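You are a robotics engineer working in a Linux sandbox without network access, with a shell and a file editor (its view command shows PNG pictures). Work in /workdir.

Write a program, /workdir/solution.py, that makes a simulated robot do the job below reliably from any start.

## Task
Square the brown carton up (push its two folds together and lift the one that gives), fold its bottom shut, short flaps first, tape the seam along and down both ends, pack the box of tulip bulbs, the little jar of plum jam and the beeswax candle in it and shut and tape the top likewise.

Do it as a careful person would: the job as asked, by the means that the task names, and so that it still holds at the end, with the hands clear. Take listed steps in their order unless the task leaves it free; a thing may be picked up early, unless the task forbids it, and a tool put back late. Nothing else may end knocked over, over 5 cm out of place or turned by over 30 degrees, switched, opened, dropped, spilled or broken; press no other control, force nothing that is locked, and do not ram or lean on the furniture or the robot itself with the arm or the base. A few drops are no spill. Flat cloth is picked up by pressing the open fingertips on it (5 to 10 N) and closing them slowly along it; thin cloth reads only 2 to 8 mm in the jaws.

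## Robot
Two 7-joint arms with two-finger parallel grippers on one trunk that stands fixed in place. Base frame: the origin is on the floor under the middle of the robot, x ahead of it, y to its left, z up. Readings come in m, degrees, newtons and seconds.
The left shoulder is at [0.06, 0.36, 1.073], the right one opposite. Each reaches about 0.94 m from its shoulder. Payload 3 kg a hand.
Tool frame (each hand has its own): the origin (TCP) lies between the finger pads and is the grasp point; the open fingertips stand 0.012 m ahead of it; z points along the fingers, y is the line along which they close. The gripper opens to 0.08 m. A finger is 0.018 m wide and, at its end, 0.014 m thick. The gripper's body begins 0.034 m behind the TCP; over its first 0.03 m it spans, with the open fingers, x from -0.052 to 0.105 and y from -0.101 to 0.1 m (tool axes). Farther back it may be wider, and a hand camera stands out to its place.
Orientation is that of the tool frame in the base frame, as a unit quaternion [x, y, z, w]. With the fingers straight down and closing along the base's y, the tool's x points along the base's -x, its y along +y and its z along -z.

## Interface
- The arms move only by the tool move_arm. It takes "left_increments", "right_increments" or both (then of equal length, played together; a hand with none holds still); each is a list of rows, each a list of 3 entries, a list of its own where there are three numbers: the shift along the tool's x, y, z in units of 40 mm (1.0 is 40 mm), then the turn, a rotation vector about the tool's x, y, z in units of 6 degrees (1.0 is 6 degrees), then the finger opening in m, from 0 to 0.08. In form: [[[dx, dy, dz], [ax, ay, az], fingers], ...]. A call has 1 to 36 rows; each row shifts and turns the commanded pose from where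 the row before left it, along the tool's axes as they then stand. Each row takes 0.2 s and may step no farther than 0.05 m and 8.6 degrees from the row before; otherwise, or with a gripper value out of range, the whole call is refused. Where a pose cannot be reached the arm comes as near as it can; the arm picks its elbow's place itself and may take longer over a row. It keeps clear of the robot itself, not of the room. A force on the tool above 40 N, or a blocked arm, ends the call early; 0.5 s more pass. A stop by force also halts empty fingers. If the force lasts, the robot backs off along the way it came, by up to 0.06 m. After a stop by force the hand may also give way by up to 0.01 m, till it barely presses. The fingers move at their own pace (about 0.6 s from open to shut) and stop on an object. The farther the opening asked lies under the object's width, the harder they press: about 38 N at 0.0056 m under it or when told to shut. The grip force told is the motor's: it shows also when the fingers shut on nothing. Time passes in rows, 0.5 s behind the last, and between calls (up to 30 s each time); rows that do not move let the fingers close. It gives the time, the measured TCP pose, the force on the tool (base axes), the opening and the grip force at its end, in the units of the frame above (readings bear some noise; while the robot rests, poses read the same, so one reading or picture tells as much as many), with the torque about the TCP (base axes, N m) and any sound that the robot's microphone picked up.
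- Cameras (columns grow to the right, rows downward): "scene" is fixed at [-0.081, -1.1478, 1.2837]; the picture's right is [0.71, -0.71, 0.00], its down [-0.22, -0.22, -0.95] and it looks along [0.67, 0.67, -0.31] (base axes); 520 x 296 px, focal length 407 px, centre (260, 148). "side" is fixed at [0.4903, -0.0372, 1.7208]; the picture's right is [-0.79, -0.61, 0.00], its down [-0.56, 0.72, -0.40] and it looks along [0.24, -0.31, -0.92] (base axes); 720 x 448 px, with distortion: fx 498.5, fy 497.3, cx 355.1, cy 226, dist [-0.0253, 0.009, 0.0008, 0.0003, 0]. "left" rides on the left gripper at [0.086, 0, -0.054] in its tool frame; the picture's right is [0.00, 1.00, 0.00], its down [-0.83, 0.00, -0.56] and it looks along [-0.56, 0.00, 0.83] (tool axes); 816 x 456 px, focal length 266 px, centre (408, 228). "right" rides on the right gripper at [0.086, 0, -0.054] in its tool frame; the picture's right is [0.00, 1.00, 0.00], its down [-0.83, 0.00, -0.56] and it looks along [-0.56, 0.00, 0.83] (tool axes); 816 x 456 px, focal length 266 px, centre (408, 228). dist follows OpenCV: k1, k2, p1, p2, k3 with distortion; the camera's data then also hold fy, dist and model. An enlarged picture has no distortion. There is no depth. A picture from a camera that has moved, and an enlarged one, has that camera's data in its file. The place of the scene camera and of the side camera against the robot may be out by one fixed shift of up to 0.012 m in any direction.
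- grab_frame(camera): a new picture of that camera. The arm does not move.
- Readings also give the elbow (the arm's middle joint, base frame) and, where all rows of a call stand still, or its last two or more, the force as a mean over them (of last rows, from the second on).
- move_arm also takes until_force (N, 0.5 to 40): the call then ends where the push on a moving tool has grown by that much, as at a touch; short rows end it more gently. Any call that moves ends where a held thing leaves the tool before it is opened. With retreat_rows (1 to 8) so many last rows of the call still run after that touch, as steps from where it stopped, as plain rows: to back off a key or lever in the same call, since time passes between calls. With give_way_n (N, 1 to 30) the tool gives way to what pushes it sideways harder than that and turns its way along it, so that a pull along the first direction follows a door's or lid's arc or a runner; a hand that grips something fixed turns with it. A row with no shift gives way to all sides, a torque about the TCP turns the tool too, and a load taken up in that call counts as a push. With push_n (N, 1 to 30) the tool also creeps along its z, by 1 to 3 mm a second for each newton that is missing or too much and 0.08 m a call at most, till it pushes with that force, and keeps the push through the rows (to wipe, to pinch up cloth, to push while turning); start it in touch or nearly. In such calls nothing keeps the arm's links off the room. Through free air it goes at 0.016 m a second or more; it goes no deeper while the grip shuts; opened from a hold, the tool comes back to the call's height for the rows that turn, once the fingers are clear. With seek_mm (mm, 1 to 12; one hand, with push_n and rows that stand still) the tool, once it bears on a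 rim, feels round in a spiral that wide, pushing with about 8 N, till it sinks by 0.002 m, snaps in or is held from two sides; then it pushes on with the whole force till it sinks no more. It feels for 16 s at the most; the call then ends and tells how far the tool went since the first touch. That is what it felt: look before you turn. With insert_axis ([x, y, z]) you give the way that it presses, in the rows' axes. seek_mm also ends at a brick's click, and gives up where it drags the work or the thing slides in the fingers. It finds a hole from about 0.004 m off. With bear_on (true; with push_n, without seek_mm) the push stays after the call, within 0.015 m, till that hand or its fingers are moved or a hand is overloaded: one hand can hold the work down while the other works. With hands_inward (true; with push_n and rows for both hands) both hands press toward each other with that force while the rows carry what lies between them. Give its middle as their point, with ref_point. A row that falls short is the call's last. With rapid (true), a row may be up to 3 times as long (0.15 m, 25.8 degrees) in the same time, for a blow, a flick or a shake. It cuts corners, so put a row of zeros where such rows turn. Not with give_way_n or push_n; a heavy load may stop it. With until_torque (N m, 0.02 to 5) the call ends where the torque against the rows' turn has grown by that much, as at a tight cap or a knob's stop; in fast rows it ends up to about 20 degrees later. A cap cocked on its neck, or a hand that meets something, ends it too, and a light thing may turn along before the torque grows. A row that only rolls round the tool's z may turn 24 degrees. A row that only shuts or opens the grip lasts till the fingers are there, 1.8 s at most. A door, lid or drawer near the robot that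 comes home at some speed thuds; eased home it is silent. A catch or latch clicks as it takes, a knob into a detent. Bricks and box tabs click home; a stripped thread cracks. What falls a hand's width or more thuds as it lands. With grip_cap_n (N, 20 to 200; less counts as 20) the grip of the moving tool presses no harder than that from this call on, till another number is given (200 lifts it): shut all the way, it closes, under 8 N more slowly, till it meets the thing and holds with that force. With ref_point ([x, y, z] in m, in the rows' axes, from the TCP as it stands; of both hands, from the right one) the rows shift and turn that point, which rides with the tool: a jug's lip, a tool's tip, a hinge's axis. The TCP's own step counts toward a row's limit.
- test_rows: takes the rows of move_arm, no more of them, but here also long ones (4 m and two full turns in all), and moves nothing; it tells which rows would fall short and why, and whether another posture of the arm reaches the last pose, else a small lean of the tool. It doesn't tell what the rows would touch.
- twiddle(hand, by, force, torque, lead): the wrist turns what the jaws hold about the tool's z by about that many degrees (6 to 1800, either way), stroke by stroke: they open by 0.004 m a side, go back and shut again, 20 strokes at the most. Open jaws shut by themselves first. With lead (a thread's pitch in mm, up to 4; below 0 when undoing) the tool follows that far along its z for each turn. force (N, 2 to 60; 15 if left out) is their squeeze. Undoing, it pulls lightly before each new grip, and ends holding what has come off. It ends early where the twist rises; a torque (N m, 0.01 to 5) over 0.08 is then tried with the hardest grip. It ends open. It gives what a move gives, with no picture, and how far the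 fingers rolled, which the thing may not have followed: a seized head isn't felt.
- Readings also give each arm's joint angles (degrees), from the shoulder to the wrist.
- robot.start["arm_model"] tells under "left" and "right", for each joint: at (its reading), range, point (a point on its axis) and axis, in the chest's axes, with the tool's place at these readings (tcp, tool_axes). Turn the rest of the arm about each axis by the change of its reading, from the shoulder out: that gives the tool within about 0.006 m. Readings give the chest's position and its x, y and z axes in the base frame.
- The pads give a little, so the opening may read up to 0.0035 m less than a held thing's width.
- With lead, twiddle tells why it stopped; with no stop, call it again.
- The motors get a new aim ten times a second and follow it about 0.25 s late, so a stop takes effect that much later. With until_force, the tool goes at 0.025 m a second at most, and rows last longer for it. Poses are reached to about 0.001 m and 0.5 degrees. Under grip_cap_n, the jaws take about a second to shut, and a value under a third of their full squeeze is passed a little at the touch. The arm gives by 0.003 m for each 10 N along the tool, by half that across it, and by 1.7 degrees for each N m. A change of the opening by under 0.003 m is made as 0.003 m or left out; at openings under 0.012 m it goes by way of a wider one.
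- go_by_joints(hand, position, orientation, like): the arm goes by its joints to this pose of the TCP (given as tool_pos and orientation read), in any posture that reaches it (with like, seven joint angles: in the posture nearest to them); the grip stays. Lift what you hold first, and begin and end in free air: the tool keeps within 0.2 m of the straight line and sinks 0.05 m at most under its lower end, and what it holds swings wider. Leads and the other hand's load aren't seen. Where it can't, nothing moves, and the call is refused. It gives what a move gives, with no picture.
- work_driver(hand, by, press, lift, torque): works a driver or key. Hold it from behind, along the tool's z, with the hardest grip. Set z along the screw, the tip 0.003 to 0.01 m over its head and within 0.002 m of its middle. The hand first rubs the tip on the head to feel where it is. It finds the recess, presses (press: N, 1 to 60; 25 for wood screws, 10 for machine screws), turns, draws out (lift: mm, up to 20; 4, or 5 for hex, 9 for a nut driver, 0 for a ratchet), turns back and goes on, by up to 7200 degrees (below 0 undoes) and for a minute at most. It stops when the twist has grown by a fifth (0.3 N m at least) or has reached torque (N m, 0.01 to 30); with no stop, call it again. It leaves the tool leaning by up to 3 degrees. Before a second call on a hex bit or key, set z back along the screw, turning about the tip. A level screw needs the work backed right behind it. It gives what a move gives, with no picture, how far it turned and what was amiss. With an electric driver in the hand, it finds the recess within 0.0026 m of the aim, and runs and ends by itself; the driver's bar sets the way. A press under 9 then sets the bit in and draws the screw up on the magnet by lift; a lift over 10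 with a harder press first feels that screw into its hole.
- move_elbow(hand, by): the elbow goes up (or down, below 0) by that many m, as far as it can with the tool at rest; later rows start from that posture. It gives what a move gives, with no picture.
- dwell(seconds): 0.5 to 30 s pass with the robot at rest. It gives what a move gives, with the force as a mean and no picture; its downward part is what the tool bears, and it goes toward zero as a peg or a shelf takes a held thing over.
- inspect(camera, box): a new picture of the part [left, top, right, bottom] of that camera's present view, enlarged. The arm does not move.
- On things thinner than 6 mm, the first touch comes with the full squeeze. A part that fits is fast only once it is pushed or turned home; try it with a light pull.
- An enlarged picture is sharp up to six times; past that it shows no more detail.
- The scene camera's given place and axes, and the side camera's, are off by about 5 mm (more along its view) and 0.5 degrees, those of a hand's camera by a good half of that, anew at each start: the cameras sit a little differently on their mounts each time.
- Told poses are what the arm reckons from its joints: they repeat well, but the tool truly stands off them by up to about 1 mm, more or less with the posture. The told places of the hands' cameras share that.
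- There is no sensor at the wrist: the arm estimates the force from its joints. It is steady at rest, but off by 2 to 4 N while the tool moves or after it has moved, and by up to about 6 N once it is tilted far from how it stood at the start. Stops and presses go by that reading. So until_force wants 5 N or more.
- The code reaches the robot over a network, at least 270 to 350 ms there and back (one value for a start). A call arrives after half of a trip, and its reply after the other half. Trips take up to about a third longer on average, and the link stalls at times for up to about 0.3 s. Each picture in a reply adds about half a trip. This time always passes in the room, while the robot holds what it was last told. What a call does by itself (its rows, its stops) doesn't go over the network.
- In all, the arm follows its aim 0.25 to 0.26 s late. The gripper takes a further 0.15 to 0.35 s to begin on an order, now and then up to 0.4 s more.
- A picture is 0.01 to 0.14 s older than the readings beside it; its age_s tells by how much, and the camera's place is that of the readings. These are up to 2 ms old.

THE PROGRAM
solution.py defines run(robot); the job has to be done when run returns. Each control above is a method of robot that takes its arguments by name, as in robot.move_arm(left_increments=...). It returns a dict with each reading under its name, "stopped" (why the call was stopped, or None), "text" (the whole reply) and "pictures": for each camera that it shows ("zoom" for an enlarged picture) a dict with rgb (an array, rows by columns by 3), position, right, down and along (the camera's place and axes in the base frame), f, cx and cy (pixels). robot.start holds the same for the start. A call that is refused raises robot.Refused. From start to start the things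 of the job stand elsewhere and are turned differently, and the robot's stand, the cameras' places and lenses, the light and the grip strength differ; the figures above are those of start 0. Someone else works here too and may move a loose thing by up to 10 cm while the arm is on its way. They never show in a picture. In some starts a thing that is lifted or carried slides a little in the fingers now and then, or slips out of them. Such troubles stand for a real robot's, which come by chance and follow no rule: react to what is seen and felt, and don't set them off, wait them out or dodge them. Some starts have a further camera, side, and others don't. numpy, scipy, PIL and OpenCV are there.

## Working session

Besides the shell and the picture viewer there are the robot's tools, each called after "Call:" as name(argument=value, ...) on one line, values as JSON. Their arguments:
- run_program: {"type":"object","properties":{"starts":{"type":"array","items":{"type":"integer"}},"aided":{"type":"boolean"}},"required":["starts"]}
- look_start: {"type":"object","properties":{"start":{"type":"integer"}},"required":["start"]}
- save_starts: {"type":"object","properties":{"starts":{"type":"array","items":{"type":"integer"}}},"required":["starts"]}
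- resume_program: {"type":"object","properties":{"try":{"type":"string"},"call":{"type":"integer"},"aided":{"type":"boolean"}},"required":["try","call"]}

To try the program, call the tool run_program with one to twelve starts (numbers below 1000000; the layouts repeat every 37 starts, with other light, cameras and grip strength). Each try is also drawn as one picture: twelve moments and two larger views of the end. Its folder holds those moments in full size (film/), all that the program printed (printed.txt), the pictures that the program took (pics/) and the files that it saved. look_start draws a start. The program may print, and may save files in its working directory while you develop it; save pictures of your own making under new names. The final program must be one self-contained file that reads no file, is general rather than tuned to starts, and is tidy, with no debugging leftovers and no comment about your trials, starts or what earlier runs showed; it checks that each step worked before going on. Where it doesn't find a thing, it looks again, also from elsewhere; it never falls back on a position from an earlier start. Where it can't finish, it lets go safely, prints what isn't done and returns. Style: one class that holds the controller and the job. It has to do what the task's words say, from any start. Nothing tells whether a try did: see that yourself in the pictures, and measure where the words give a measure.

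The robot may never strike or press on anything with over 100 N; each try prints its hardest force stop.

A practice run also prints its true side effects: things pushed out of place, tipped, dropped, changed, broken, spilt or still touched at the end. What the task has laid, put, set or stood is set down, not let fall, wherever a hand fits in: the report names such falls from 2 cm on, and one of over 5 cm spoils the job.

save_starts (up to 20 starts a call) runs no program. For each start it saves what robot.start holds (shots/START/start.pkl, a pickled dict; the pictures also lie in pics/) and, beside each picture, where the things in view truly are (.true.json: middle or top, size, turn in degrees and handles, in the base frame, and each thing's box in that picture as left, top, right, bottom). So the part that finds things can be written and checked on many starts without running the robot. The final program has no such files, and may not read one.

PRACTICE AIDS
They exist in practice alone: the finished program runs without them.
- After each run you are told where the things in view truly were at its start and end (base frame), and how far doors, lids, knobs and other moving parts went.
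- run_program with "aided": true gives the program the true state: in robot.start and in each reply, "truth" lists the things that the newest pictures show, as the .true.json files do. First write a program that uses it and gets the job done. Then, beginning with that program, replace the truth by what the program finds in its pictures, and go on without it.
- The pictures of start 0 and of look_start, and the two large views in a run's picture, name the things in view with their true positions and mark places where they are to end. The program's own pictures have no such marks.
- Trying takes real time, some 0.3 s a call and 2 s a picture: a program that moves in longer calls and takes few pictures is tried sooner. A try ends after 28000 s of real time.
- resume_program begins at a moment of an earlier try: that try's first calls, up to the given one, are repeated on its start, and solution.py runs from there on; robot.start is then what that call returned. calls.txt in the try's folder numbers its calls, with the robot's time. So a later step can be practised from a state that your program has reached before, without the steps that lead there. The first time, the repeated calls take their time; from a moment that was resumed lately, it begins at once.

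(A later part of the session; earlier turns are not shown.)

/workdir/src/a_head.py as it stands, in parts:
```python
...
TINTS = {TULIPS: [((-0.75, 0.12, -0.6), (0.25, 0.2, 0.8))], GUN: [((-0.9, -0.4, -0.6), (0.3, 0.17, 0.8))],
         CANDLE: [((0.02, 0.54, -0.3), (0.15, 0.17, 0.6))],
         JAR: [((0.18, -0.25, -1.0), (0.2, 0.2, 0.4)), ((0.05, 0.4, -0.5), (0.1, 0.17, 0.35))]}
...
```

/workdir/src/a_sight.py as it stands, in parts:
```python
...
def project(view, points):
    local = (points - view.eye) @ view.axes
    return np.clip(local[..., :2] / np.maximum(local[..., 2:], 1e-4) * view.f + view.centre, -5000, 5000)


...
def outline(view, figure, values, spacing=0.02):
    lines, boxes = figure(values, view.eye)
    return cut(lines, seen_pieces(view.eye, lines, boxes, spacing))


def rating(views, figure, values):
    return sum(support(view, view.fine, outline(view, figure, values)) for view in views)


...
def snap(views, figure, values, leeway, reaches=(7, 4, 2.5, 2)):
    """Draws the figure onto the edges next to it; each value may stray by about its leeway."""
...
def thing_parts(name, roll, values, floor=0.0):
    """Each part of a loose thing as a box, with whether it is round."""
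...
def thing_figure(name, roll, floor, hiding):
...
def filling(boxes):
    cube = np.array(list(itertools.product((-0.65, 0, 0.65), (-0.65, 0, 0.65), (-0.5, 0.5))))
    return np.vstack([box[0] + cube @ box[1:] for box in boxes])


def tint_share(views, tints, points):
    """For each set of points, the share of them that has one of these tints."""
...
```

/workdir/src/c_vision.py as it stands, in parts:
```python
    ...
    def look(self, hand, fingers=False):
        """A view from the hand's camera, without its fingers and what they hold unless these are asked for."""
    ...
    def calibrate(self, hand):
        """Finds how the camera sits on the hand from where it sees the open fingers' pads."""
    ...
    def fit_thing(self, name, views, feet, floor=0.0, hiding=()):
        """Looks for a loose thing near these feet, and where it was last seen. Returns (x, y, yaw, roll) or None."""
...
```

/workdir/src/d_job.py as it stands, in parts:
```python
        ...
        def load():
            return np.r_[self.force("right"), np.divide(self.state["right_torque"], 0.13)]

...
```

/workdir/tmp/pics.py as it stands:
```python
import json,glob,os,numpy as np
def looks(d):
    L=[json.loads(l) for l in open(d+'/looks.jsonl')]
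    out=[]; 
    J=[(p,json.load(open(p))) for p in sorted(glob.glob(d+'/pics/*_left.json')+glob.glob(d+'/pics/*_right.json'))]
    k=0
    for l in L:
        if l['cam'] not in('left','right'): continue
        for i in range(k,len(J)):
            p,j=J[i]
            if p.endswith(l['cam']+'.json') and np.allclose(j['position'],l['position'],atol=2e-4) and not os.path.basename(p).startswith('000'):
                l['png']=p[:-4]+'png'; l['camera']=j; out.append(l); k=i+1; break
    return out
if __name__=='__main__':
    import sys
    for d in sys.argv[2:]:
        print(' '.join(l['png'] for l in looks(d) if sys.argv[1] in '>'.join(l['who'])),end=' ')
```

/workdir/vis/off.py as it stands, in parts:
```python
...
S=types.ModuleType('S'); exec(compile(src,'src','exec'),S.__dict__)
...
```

View /workdir/tmp/v.png

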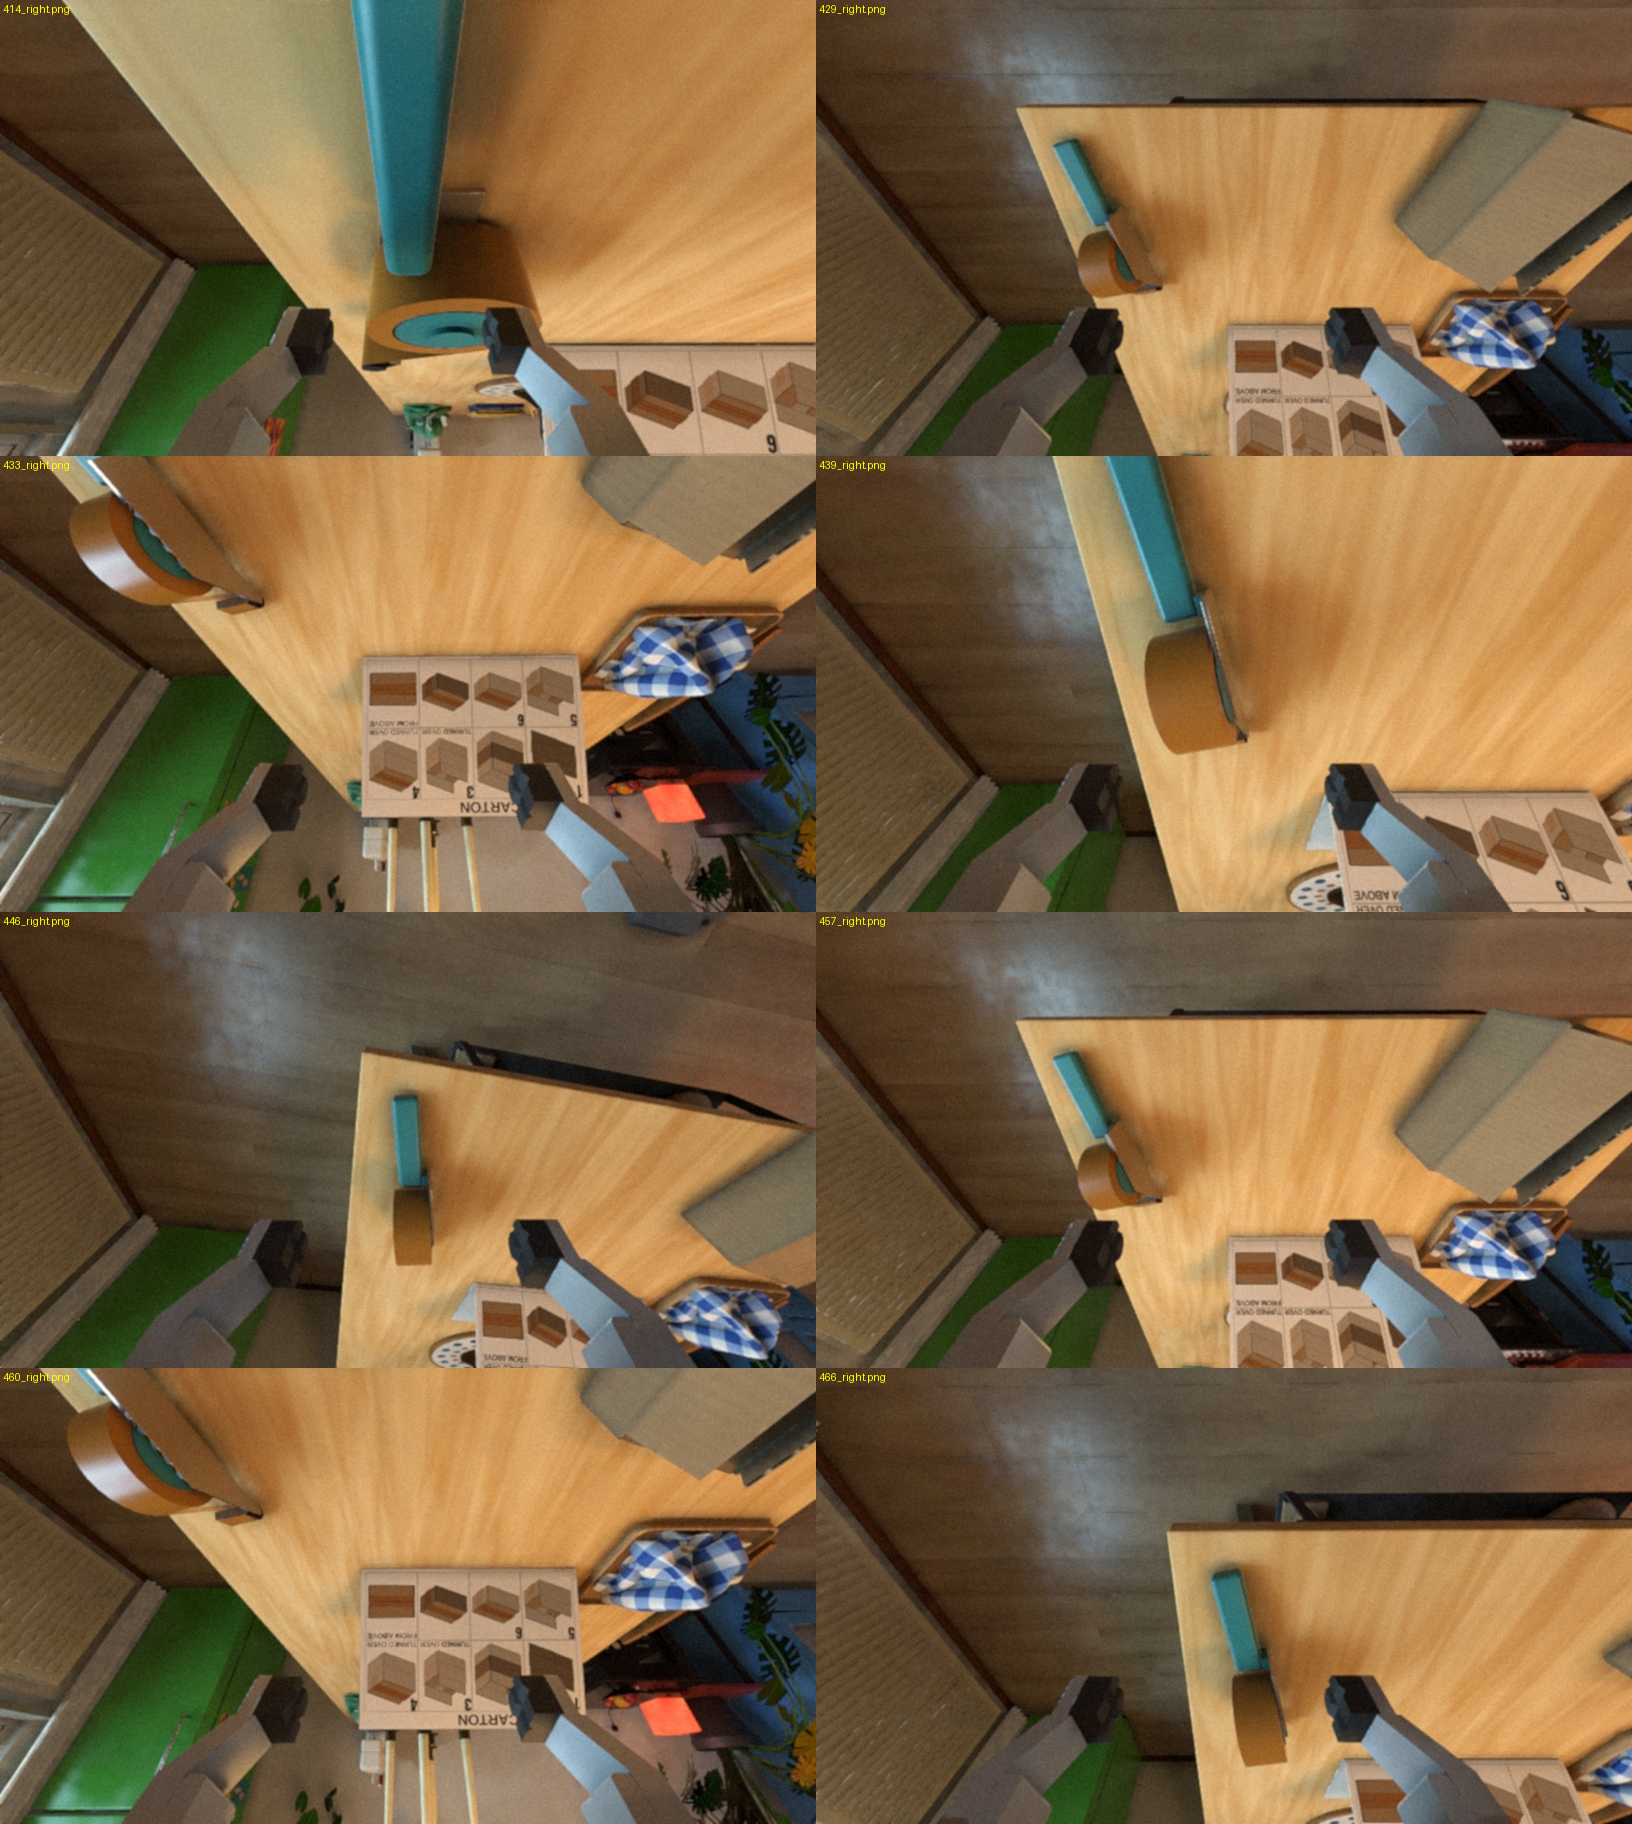

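```bash
cd /workdir/vis && cat off.py; cat v_thing.py; cat ../runs/094_start102/pics/446_right.json; grep -n "grab_frame" ../runs/094_start102/calls.txt | sed -n 60,80p
```

```text
"""offline harness: the solution's own vision on recorded looks"""
from data import *
import re,time,types
from scipy.spatial.transform import Rotation
src=''.join(open(f).read() for f in sorted(glob.glob('/workdir/src/[a-x]_*.py')))
S=types.ModuleType('S'); exec(compile(src,'src','exec'),S.__dict__)
al=np.array([-0.562,0,0.827]); al/=np.linalg.norm(al); rt=np.array([0,1.,0]); A0=np.column_stack([rt,np.cross(al,rt),al]); CAM=np.array([0.086,0,-0.0543])
np.set_printoptions(suppress=True,precision=1,linewidth=200)
def attach(run,G):
    """tool pose and gap of each look"""
    last={}; at={}
    for l in open('/workdir/runs/%s/log.txt'%run):
        m=re.match(r'#(\d+)',l)
        if not m: continue
        for h,p,g in re.findall(r'\|([LR]) p\(([^)]*)\) F\([^)]*\) g([-\d.]+)',l): last[h]=(np.array(p.split(),float)/1000,float(g)/1000)
        at[int(m.group(1))]=dict(last)
    for g in G:
        for e in g:
            c=e['camera']; Rt=Rotation.from_matrix(np.column_stack([c[k] for k in('right','down','along')])@A0.T).as_matrix()
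            p,gap=at[e['n']].get(e['cam'][0].upper(),(None,0.08)); q=c['position']-Rt@CAM
            if e['tool'][0] is not None: p,gap,Rt=np.array(e['tool'][0]),e['tool'][2],Rotation.from_quat(e['tool'][1]).as_matrix()
            e['lag']=0 if p is None else np.linalg.norm(p-q)
            e['pose']=(q if p is None or e['lag']>0.004 else p,Rt); e['gap']=gap
class Off(S.CartonPacker):
    def __init__(s): s.mount={h:CAM.copy() for h in S.HANDS}; s.held=None; s.things={}; s.rolls=dict.fromkeys(S.SHAPES,0); s.packed=set(); s.rim=None; s.robot=s; s.middle=None; s.wall=2.; s.flaps={}
    def use(s,g):
        s.g={e['cam']:e for e in g}; e=g[0]; s.rim=e['rim']; s.held=e['held']; s.flaps={int(k):v for k,v in e['flaps'].items()}
        s.middle=None if e['middle'] is None else np.array(e['middle']); s.yaw=e['yaw']; s.wall=e['wall'] or 2.; s.things={k:(np.array(v[0]),v[1]) for k,v in e['things'].items()}
    def grab_frame(s,camera): return {'pictures':{camera:picture(s.g[camera])}}
    def pose(s,h): return s.g[h]['pose']
    def gap(s,h): return s.g[h]['gap']
def draw(e,view,ends,z=1,col=(0,255,255),im=None):
    if im is None: im=cv2.resize(picture(e)['rgb'],None,fx=z,fy=z,interpolation=cv2.INTER_CUBIC)
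    for u in S.project(view,ends.mean(1)):
        if np.abs(u).max()<2000: cv2.circle(im,tuple(np.round(((u+.5)*z-.5)*16).astype(int)),10,col,-1,cv2.LINE_AA,4)
    return im
def dataset(pat='07[6-8]*'):
    D=load(pat)
    for r,G in D.items(): attach(r,G)
    return D
from off import *
D=dataset(); M=pickle.load(open('mounts.pkl','rb')); R=pickle.load(open('thing.pkl','rb')); ims=[]
for a in sys.argv[1:]:
    run,n=a.split(':'); r=[r for r in R if r['run']==run and r['n']==int(n)][0]; g=[g for g in D[run] if g[0]['n']==int(n)][0]
    o=Off(); o.use(g); o.mount={h:M[run,h] for h in S.HANDS}; v=o.look('right'); b=max(r['fits'],key=lambda f:f[0]+.3*f[1]); t=r['tr']; print(t)
    fig=S.thing_figure(r['name'],b[3],0,()); im=draw(g[0],v,S.outline(v,fig,b[2]),2); im=draw(g[0],v,S.outline(v,fig,np.r_[t['centre'][:2],t['yaw']]),2,(255,0,0),im)
    im[cv2.resize(v.free,None,fx=2,fy=2)<.5]//=2; ims.append(im[:,480:1150])
cv2.imwrite('/workdir/tmp/m.png',np.hstack(ims)[...,::-1])
{"position": [0.4319, -0.7633, 1.0827], "right": [-0.1806, 0.9836, -0.0008], "down": [0.8122, 0.1496, 0.5639], "along": [0.5547, 0.1011, -0.8259], "f": 266.0, "cx": 408.0, "cy": 228.0, "age_s": 0.031}265:265 681.8 s grab_frame
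267:267 684.9 s grab_frame
273:273 700.5 s grab_frame
274:274 701.1 s grab_frame
282:282 717.3 s grab_frame
283:283 717.9 s grab_frame
286:286 726.1 s grab_frame
288:288 729.9 s grab_frame
294:294 747.8 s grab_frame
295:295 748.4 s grab_frame
304:304 768.3 s grab_frame
305:305 768.9 s grab_frame
308:308 777.1 s grab_frame
310:310 779.8 s grab_frame
316:316 794.1 s grab_frame
317:317 794.7 s grab_frame
325:325 810.8 s grab_frame
326:326 811.4 s grab_frame
329:329 820.0 s grab_frame
330:330 820.6 s grab_frame
337:337 840.4 s grab_frame
```

```bash
cd /workdir/vis && cat > raw.py <<'E'
"""offline harness on bare pictures (no looks.jsonl)"""
from off import *
from PIL import Image
def entry(run,n,gap=0.08):
    f=glob.glob('/workdir/runs/%s/pics/%03d_*.json'%(run,n))[0]; c={k:(np.array(v) if isinstance(v,list) else v) for k,v in json.load(open(f)).items()}
    Rt=Rotation.from_matrix(np.column_stack([c[k] for k in('right','down','along')])@A0.T).as_matrix()
    c['rgb']=np.array(Image.open(f[:-5]+'.png').convert('RGB'))
    return dict(cam=f.split('_')[-1][:-5],pic=c,pose=(c['position']-Rt@CAM,Rt),gap=gap)
class Raw(Off):
    def start(s,run):
        ns=sorted(int(f.split('/')[-1].split('_')[0]) for f in glob.glob('/workdir/runs/%s/pics/*_right.json'%run)); s.run=run
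        n=[k for k in ns if k>0][0]; s.at(n); s.calibrate('right'); return s
    def at(s,n,gap=0.08): e=entry(s.run,n,gap); s.g={e['cam']:e}; return s
    def grab_frame(s,camera): return {'pictures':{camera:s.g[camera]['pic']}}
    def view(s,n,gap=0.08):
        s.at(n,gap); v=s.look(list(s.g)[0]); v.rgb=list(s.g.values())[0]['pic']['rgb']; return v
def overlay(v,ends,z=3,col=(0,255,255),im=None):
    if im is None: im=cv2.resize(v.rgb,None,fx=z,fy=z,interpolation=cv2.INTER_CUBIC)
    for u in S.project(v,ends.mean(1)):
        if np.abs(u).max()<2000: cv2.circle(im,tuple(np.round(((u+.5)*z-.5)*16).astype(int)),16,col,-1,cv2.LINE_AA,4)
    return im
def crop(im,v,p,z,r=110):
    u=(S.project(v,np.array(p))*z).astype(int); im=np.pad(im,((r*z,r*z),(r*z,r*z),(0,0))); return im[u[1]:u[1]+2*r*z,u[0]:u[0]+2*r*z]
E
cat > t_edge.py <<'E'
from raw import *
o=Raw().start('094_start102'); print(o.mount['right']-CAM)
true=np.array([0.717,-0.706,14.]); ims=[]
for n in (429,436,439,446,466,473):
    v=o.view(n); fig=S.thing_figure(S.GUN,90,0,())
    f,l=S.rating([v],fig,true); val=S.snap([v],fig,true,np.array([.003,.003,3])); f2,l2=S.rating([v],fig,val)
    tint=S.tint_share([v],S.TINTS[S.GUN],S.filling([b for b,_ in S.thing_parts(S.GUN,90,val,0)[:2]]))
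    o.things={}; fit=o.fit_thing(S.GUN,[v],S.TABLE_TOP)
    print(n,'%.2f %.2f L%.0f tint %.2f'%(f/(l+60),f2/(l2+60),l2,tint),(val-true)*[1000,1000,1],[(round(x[0],2),np.round(np.array(x[1])*[1000,1000,1,1])) for x in o.fits])
    ims.append(crop(overlay(v,S.outline(v,fig,true),3),v,[.717,-.706,.816],3,100))
cv2.imwrite('/workdir/tmp/v.png',np.vstack([np.hstack(ims[:3]),np.hstack(ims[3:])])[...,::-1])
E
OMP_NUM_THREADS=1 python3 t_edge.py
```

```text
[ 0. -0.  0.]
429 0.32 0.32 L886 tint 0.32 [ 0.1  1.1 -0.6] []
436 0.33 0.34 L889 tint 0.41 [-0.4  1.4 -0.5] []
439 0.30 0.30 L1448 tint 0.37 [-1.6  0.7 -0.4] [(np.float64(0.55), array([ 546., -760.,  193.,    0.])), (np.float64(0.5), array([ 541., -761.,  193.,    0.])), (np.float64(0.56), array([ 551., -743.,  191.,   90.])), (np.float64(0.54), array([ 548., -735.,  189.,  270.]))]
446 0.46 0.46 L809 tint 0.43 [-3.8 -0.3  1.1] []
466 0.44 0.44 L949 tint 0.43 [ 0.1 -1.1 -1. ] []
473 0.00 0.00 L0 tint 0.00 [0. 0. 0.] []Traceback (most recent call last):
  File "/workdir/vis/t_edge.py", line 11, in <module>
    cv2.imwrite('/workdir/tmp/v.png',np.vstack([np.hstack(ims[:3]),np.hstack(ims[3:])])[...,::-1])
                                                                   ~~~~~~~~~^^^^^^^^^
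    return _nx.concatenate(arrs, 1, dtype=dtype, casting=casting)
           ~~~~~~~~~~~~~~~^^^^^^^^^^^^^^^^^^^^^^^^^^^^^^^^^^^^^^^
ValueError: all the input array dimensions except for the concatenation axis must match exactly, but along dimension 0, the array at index 0 has size 600 and the array at index 2 has size 0
```

View /workdir/tmp/v.png

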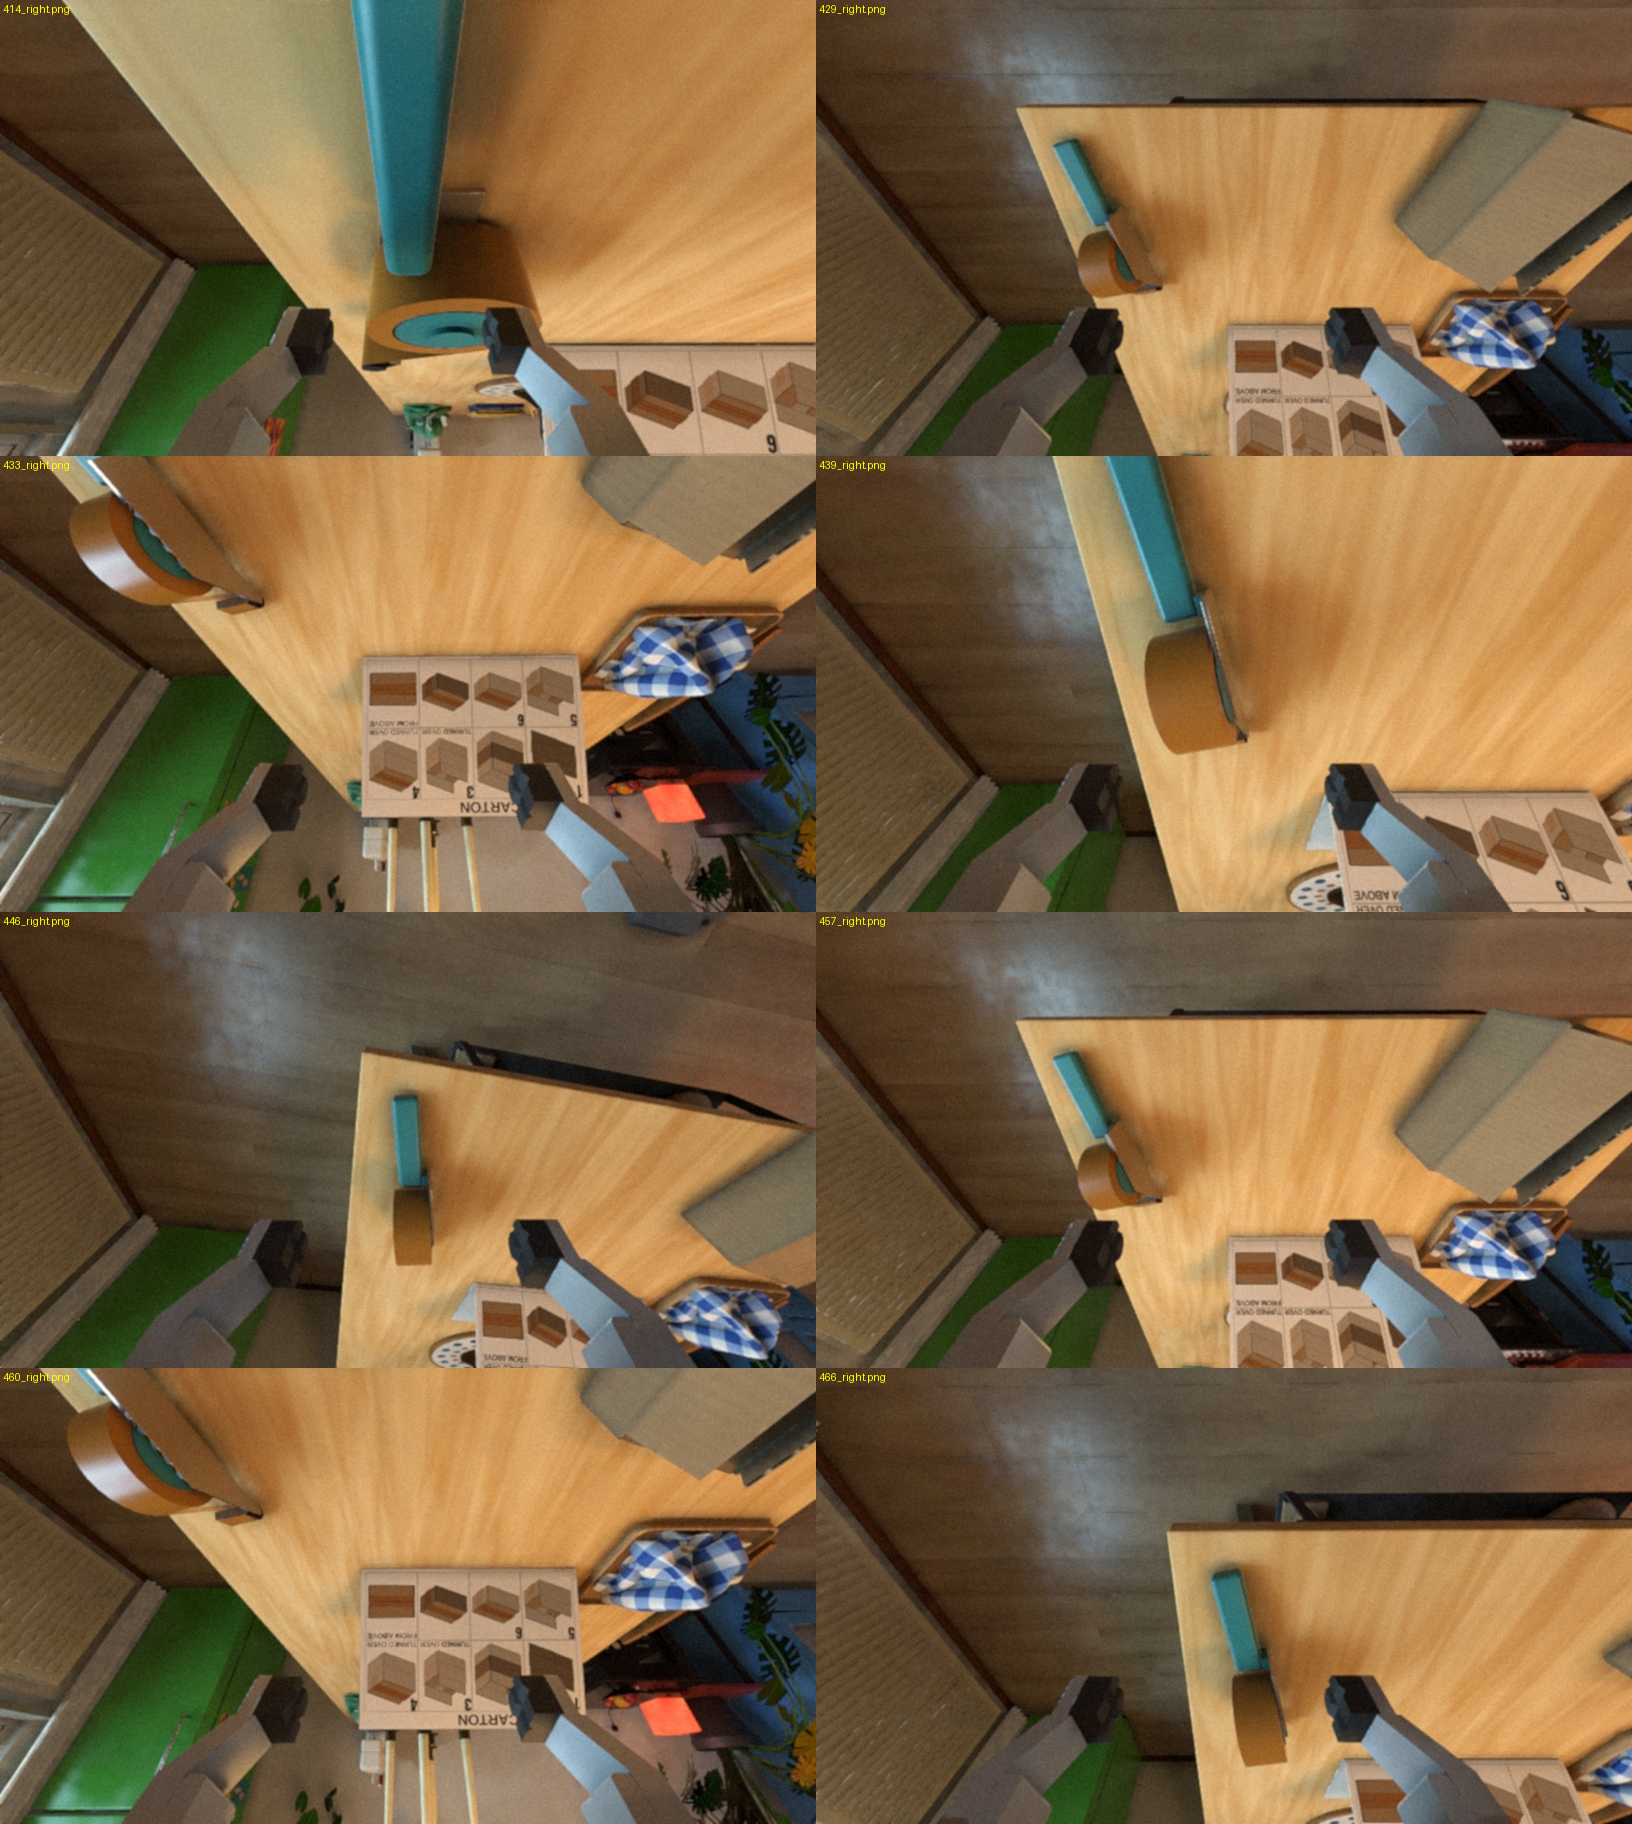

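```bash
cd /workdir/vis && sed -i 's/(429,436,439,446,466,473)/(429,436,439,446,466,433)/' t_edge.py && OMP_NUM_THREADS=1 python3 t_edge.py | tail -1; cat t_things.py; cat t_thing.py; cat data.py; ls -d ../runs/0[7-9]* | tr '\n' ' ' | sed 's#../runs/##g'
```

```text
433 0.25 0.26 L1232 tint 0.09 [ 0.7 -1.4  0.2] []
from off import *
import sys
from multiprocessing import Pool
def one(job):
    run,i,name=job; g=D[run][i]; b=Off(); b.use(g)
    for e in g:
        if e.get('mount'): b.mount[e['cam']]=np.array(e['mount'])
    t=g[0]['T'].get(TN[name]); 
    if not t: return ''
    b.things.pop(name,None)
    feet=b.free_table(); views=[b.look(e['cam']) for e in g]
    fit=b.fit_thing(name,views,feet); o='%s #%d %s %s tilt%s: '%(run,g[0]['n'],g[0]['who'][0],name[:8],t['tilt'])
    if fit: 
        f=max(b.fits); o+='roll%d e%.2f t%.2f err%s %.0f'%(fit[3],f[2],f[3],np.round((np.array(fit[:2])-t['centre'][:2])*1000),wrap(fit[2]-t['yaw']))
        o+=' | 2nd '+' '.join('r%d:%.2f'%(x[1][3],x[0]) for x in sorted(b.fits)[::-1][:4])
    return o
D=dataset(sys.argv[1]); name=[n for n in TN if sys.argv[2] in n][0]; lo,hi=int(sys.argv[3]),int(sys.argv[4])
jobs=[(r,i,name) for r,G in D.items() for i,g in enumerate(G) if lo<=g[0]['n']<=hi and g[0]['who'][-1] in('survey','find_carton')and len(g)==2]
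with Pool(8) as p:
    for o in p.map(one,jobs): 
        if o: print(o)
from off import *
import multiprocessing as mp
cv2.setNumThreads(1)
D=dataset(); M=pickle.load(open('mounts.pkl','rb'))
def which(e):
    p=e['pose'][0]; return min(e['things'],key=lambda k:np.linalg.norm(e['things'][k][0][:2]-p[:2]))
def one(a):
    run,i=a; g=D[run][i]; o=Off(); o.use(g); o.mount={h:M[run,h] for h in S.HANDS}; e=g[0]; views=[o.look(x['cam']) for x in g]; out=[]
    for name in (S.SHAPES if e['who'][0]=='find_all' and not e['rim'] else [which(e)] if e['who'][0]=='find_thing' else []):
        t0=time.time(); feet=S.TABLE_TOP
        if e['who'][0]=='find_thing':
            feet=feet[np.linalg.norm(feet-o.things[name][0],axis=1)<0.12]; feet=feet[o.clearance(feet[:,None],name)>0.012]
        fits=o.fit_thing(name,views,feet); t=e['T'][TN[name]]
        out.append(dict(run=run,n=e['n'],who=e['who'][0],name=name,fits=fits,tr=t,t=time.time()-t0,h=e['pose'][0][2]-0.77))
    return out
if __name__=='__main__':
    jobs=[(r,i) for r,G in D.items() if re.search(sys.argv[1],r) for i,g in enumerate(G) if g[0]['who'][0] in('find_all','find_thing')]
    R=sum(mp.Pool(2).map(one,jobs,4),[]); pickle.dump(R,open('thing.pkl','wb'))
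import sys,os,glob,pickle,json,numpy as np,cv2
sys.path.insert(0,'/workdir/tmp'); sys.path.insert(0,'/workdir')
from pics import looks
def wrap(d,p=360): return (d+p/2)%p-p/2
def hd(y): return np.array([np.cos(np.radians(y)),np.sin(np.radians(y)),0])
TN={"box of tulip bulbs":"box of tulip bulbs","jar of plum jam":"little jar of plum jam","beeswax candle":"beeswax candle","tape gun":"teal tape gun"}
def picture(e):
    c=e['camera']; p={k:np.array(c[k]) if isinstance(c[k],list) else c[k] for k in('position','right','down','along','f','cx','cy')}
    p['rgb']=cv2.imread(e['png'])[...,::-1].copy(); return p
def true_carton(T,rim,yaw0):
    """x,y,yaw,wall,flaps"""
    try:
        if rim is None:
            c=T["brown carton inside"]; y=c["yaw"]
            F=T["brown carton front bottom flap"]; ax=F["axis"]; y2=y+wrap(np.degrees(np.arctan2(ax[1],ax[0]))-y,180); y=(y+y2)/2
            m=np.array([*T["brown carton"]["centre"][:2],0.77])+0.07*hd(y)
            w=(T.get("brown carton left wall") or T["brown carton right wall"])["now"]
            return np.array([m[0],m[1],y,w])
        e="top" if rim<0.12 else "bottom"
        F=[T["brown carton %s %s flap"%(k,e)] for k in("left","right","front","back")]
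        P=np.array([t["pivot"] for t in F]); m=P.mean(0); d=P[1]-P[0]
        y=yaw0+wrap(np.degrees(np.arctan2(d[1],d[0]))-yaw0,180); d=P[3]-P[2]; w=(np.degrees(np.arctan2(d[1],d[0]))-y)%180
        fl={}
        for t,p in zip(F,P):
            d=p-m; fl[int(round((np.degrees(np.arctan2(d[1],d[0]))-y)/90)%4)*90]=t["now"]
        return np.array([m[0],m[1],y,w]+[fl[k] for k in(0,90,180,270)])
    except KeyError: return None
def groups(run):
    """looks taken together"""
    L=looks(run); G=[]; T={}
    for e in L:
        if G and G[-1][-1]['n']==e['n']-1 and G[-1][-1]['who']==e['who']: G[-1].append(e)
        else: G.append([e])
    for g in G:
        t={}
        for e in g: t.update(e['truth'])
        T=dict(T); T.update(t)
        for e in g: e['T']=T; e['Tnow']=t; e['run']=run
    return G
def runs(pat='07[3-8]*'): return sorted(d for d in glob.glob('/workdir/runs/'+pat) if os.path.exists(d+'/looks.jsonl'))
def load(pat='07[3-8]*'):
    out={}
    for r in runs(pat):
        f=r+'/groups.pkl'
        if not os.path.exists(f): pickle.dump(groups(r),open(f,'wb'))
        out[os.path.basename(r)]=pickle.load(open(f,'rb'))
    return out
if __name__=='__main__':
    for k,G in load().items(): print(k,len(G),G[0][0]['n'] if G else None, G[0][0]['who'] if G else '')
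070_start1 071_start1 072_start1 073_start1 074_start1 075_start1 076_start0 076_start2 076_start26 076_start3 076_start4 076_start5 077_start4 077_start5 077_start6 077_start8 077_start9 078_start10 078_start11 078_start5 078_start8 079_start21 080_start12 080_start13 080_start5 080_start8 081_start13 082_start13 083_start8 084_start8 085_start14 085_start15 085_start16 085_start17 085_start18 085_start5 086_start15 087_start19 087_start20 087_start22 087_start23 087_start24 088_start23 089_start19 089_start25 089_start27 089_start28 089_start29 089_start30 089_start31 089_start32 090_start27 091_start33 091_start34 091_start35 091_start36 091_start46 091_start47 091_start48 091_start57 091_start58 091_start59 092_start57 093_start57 094_start100 094_start101 094_start102 094_start103 094_start104 094_start105 094_start106 094_start107 094_start108 094_start109 094_start110 094_start111 
```

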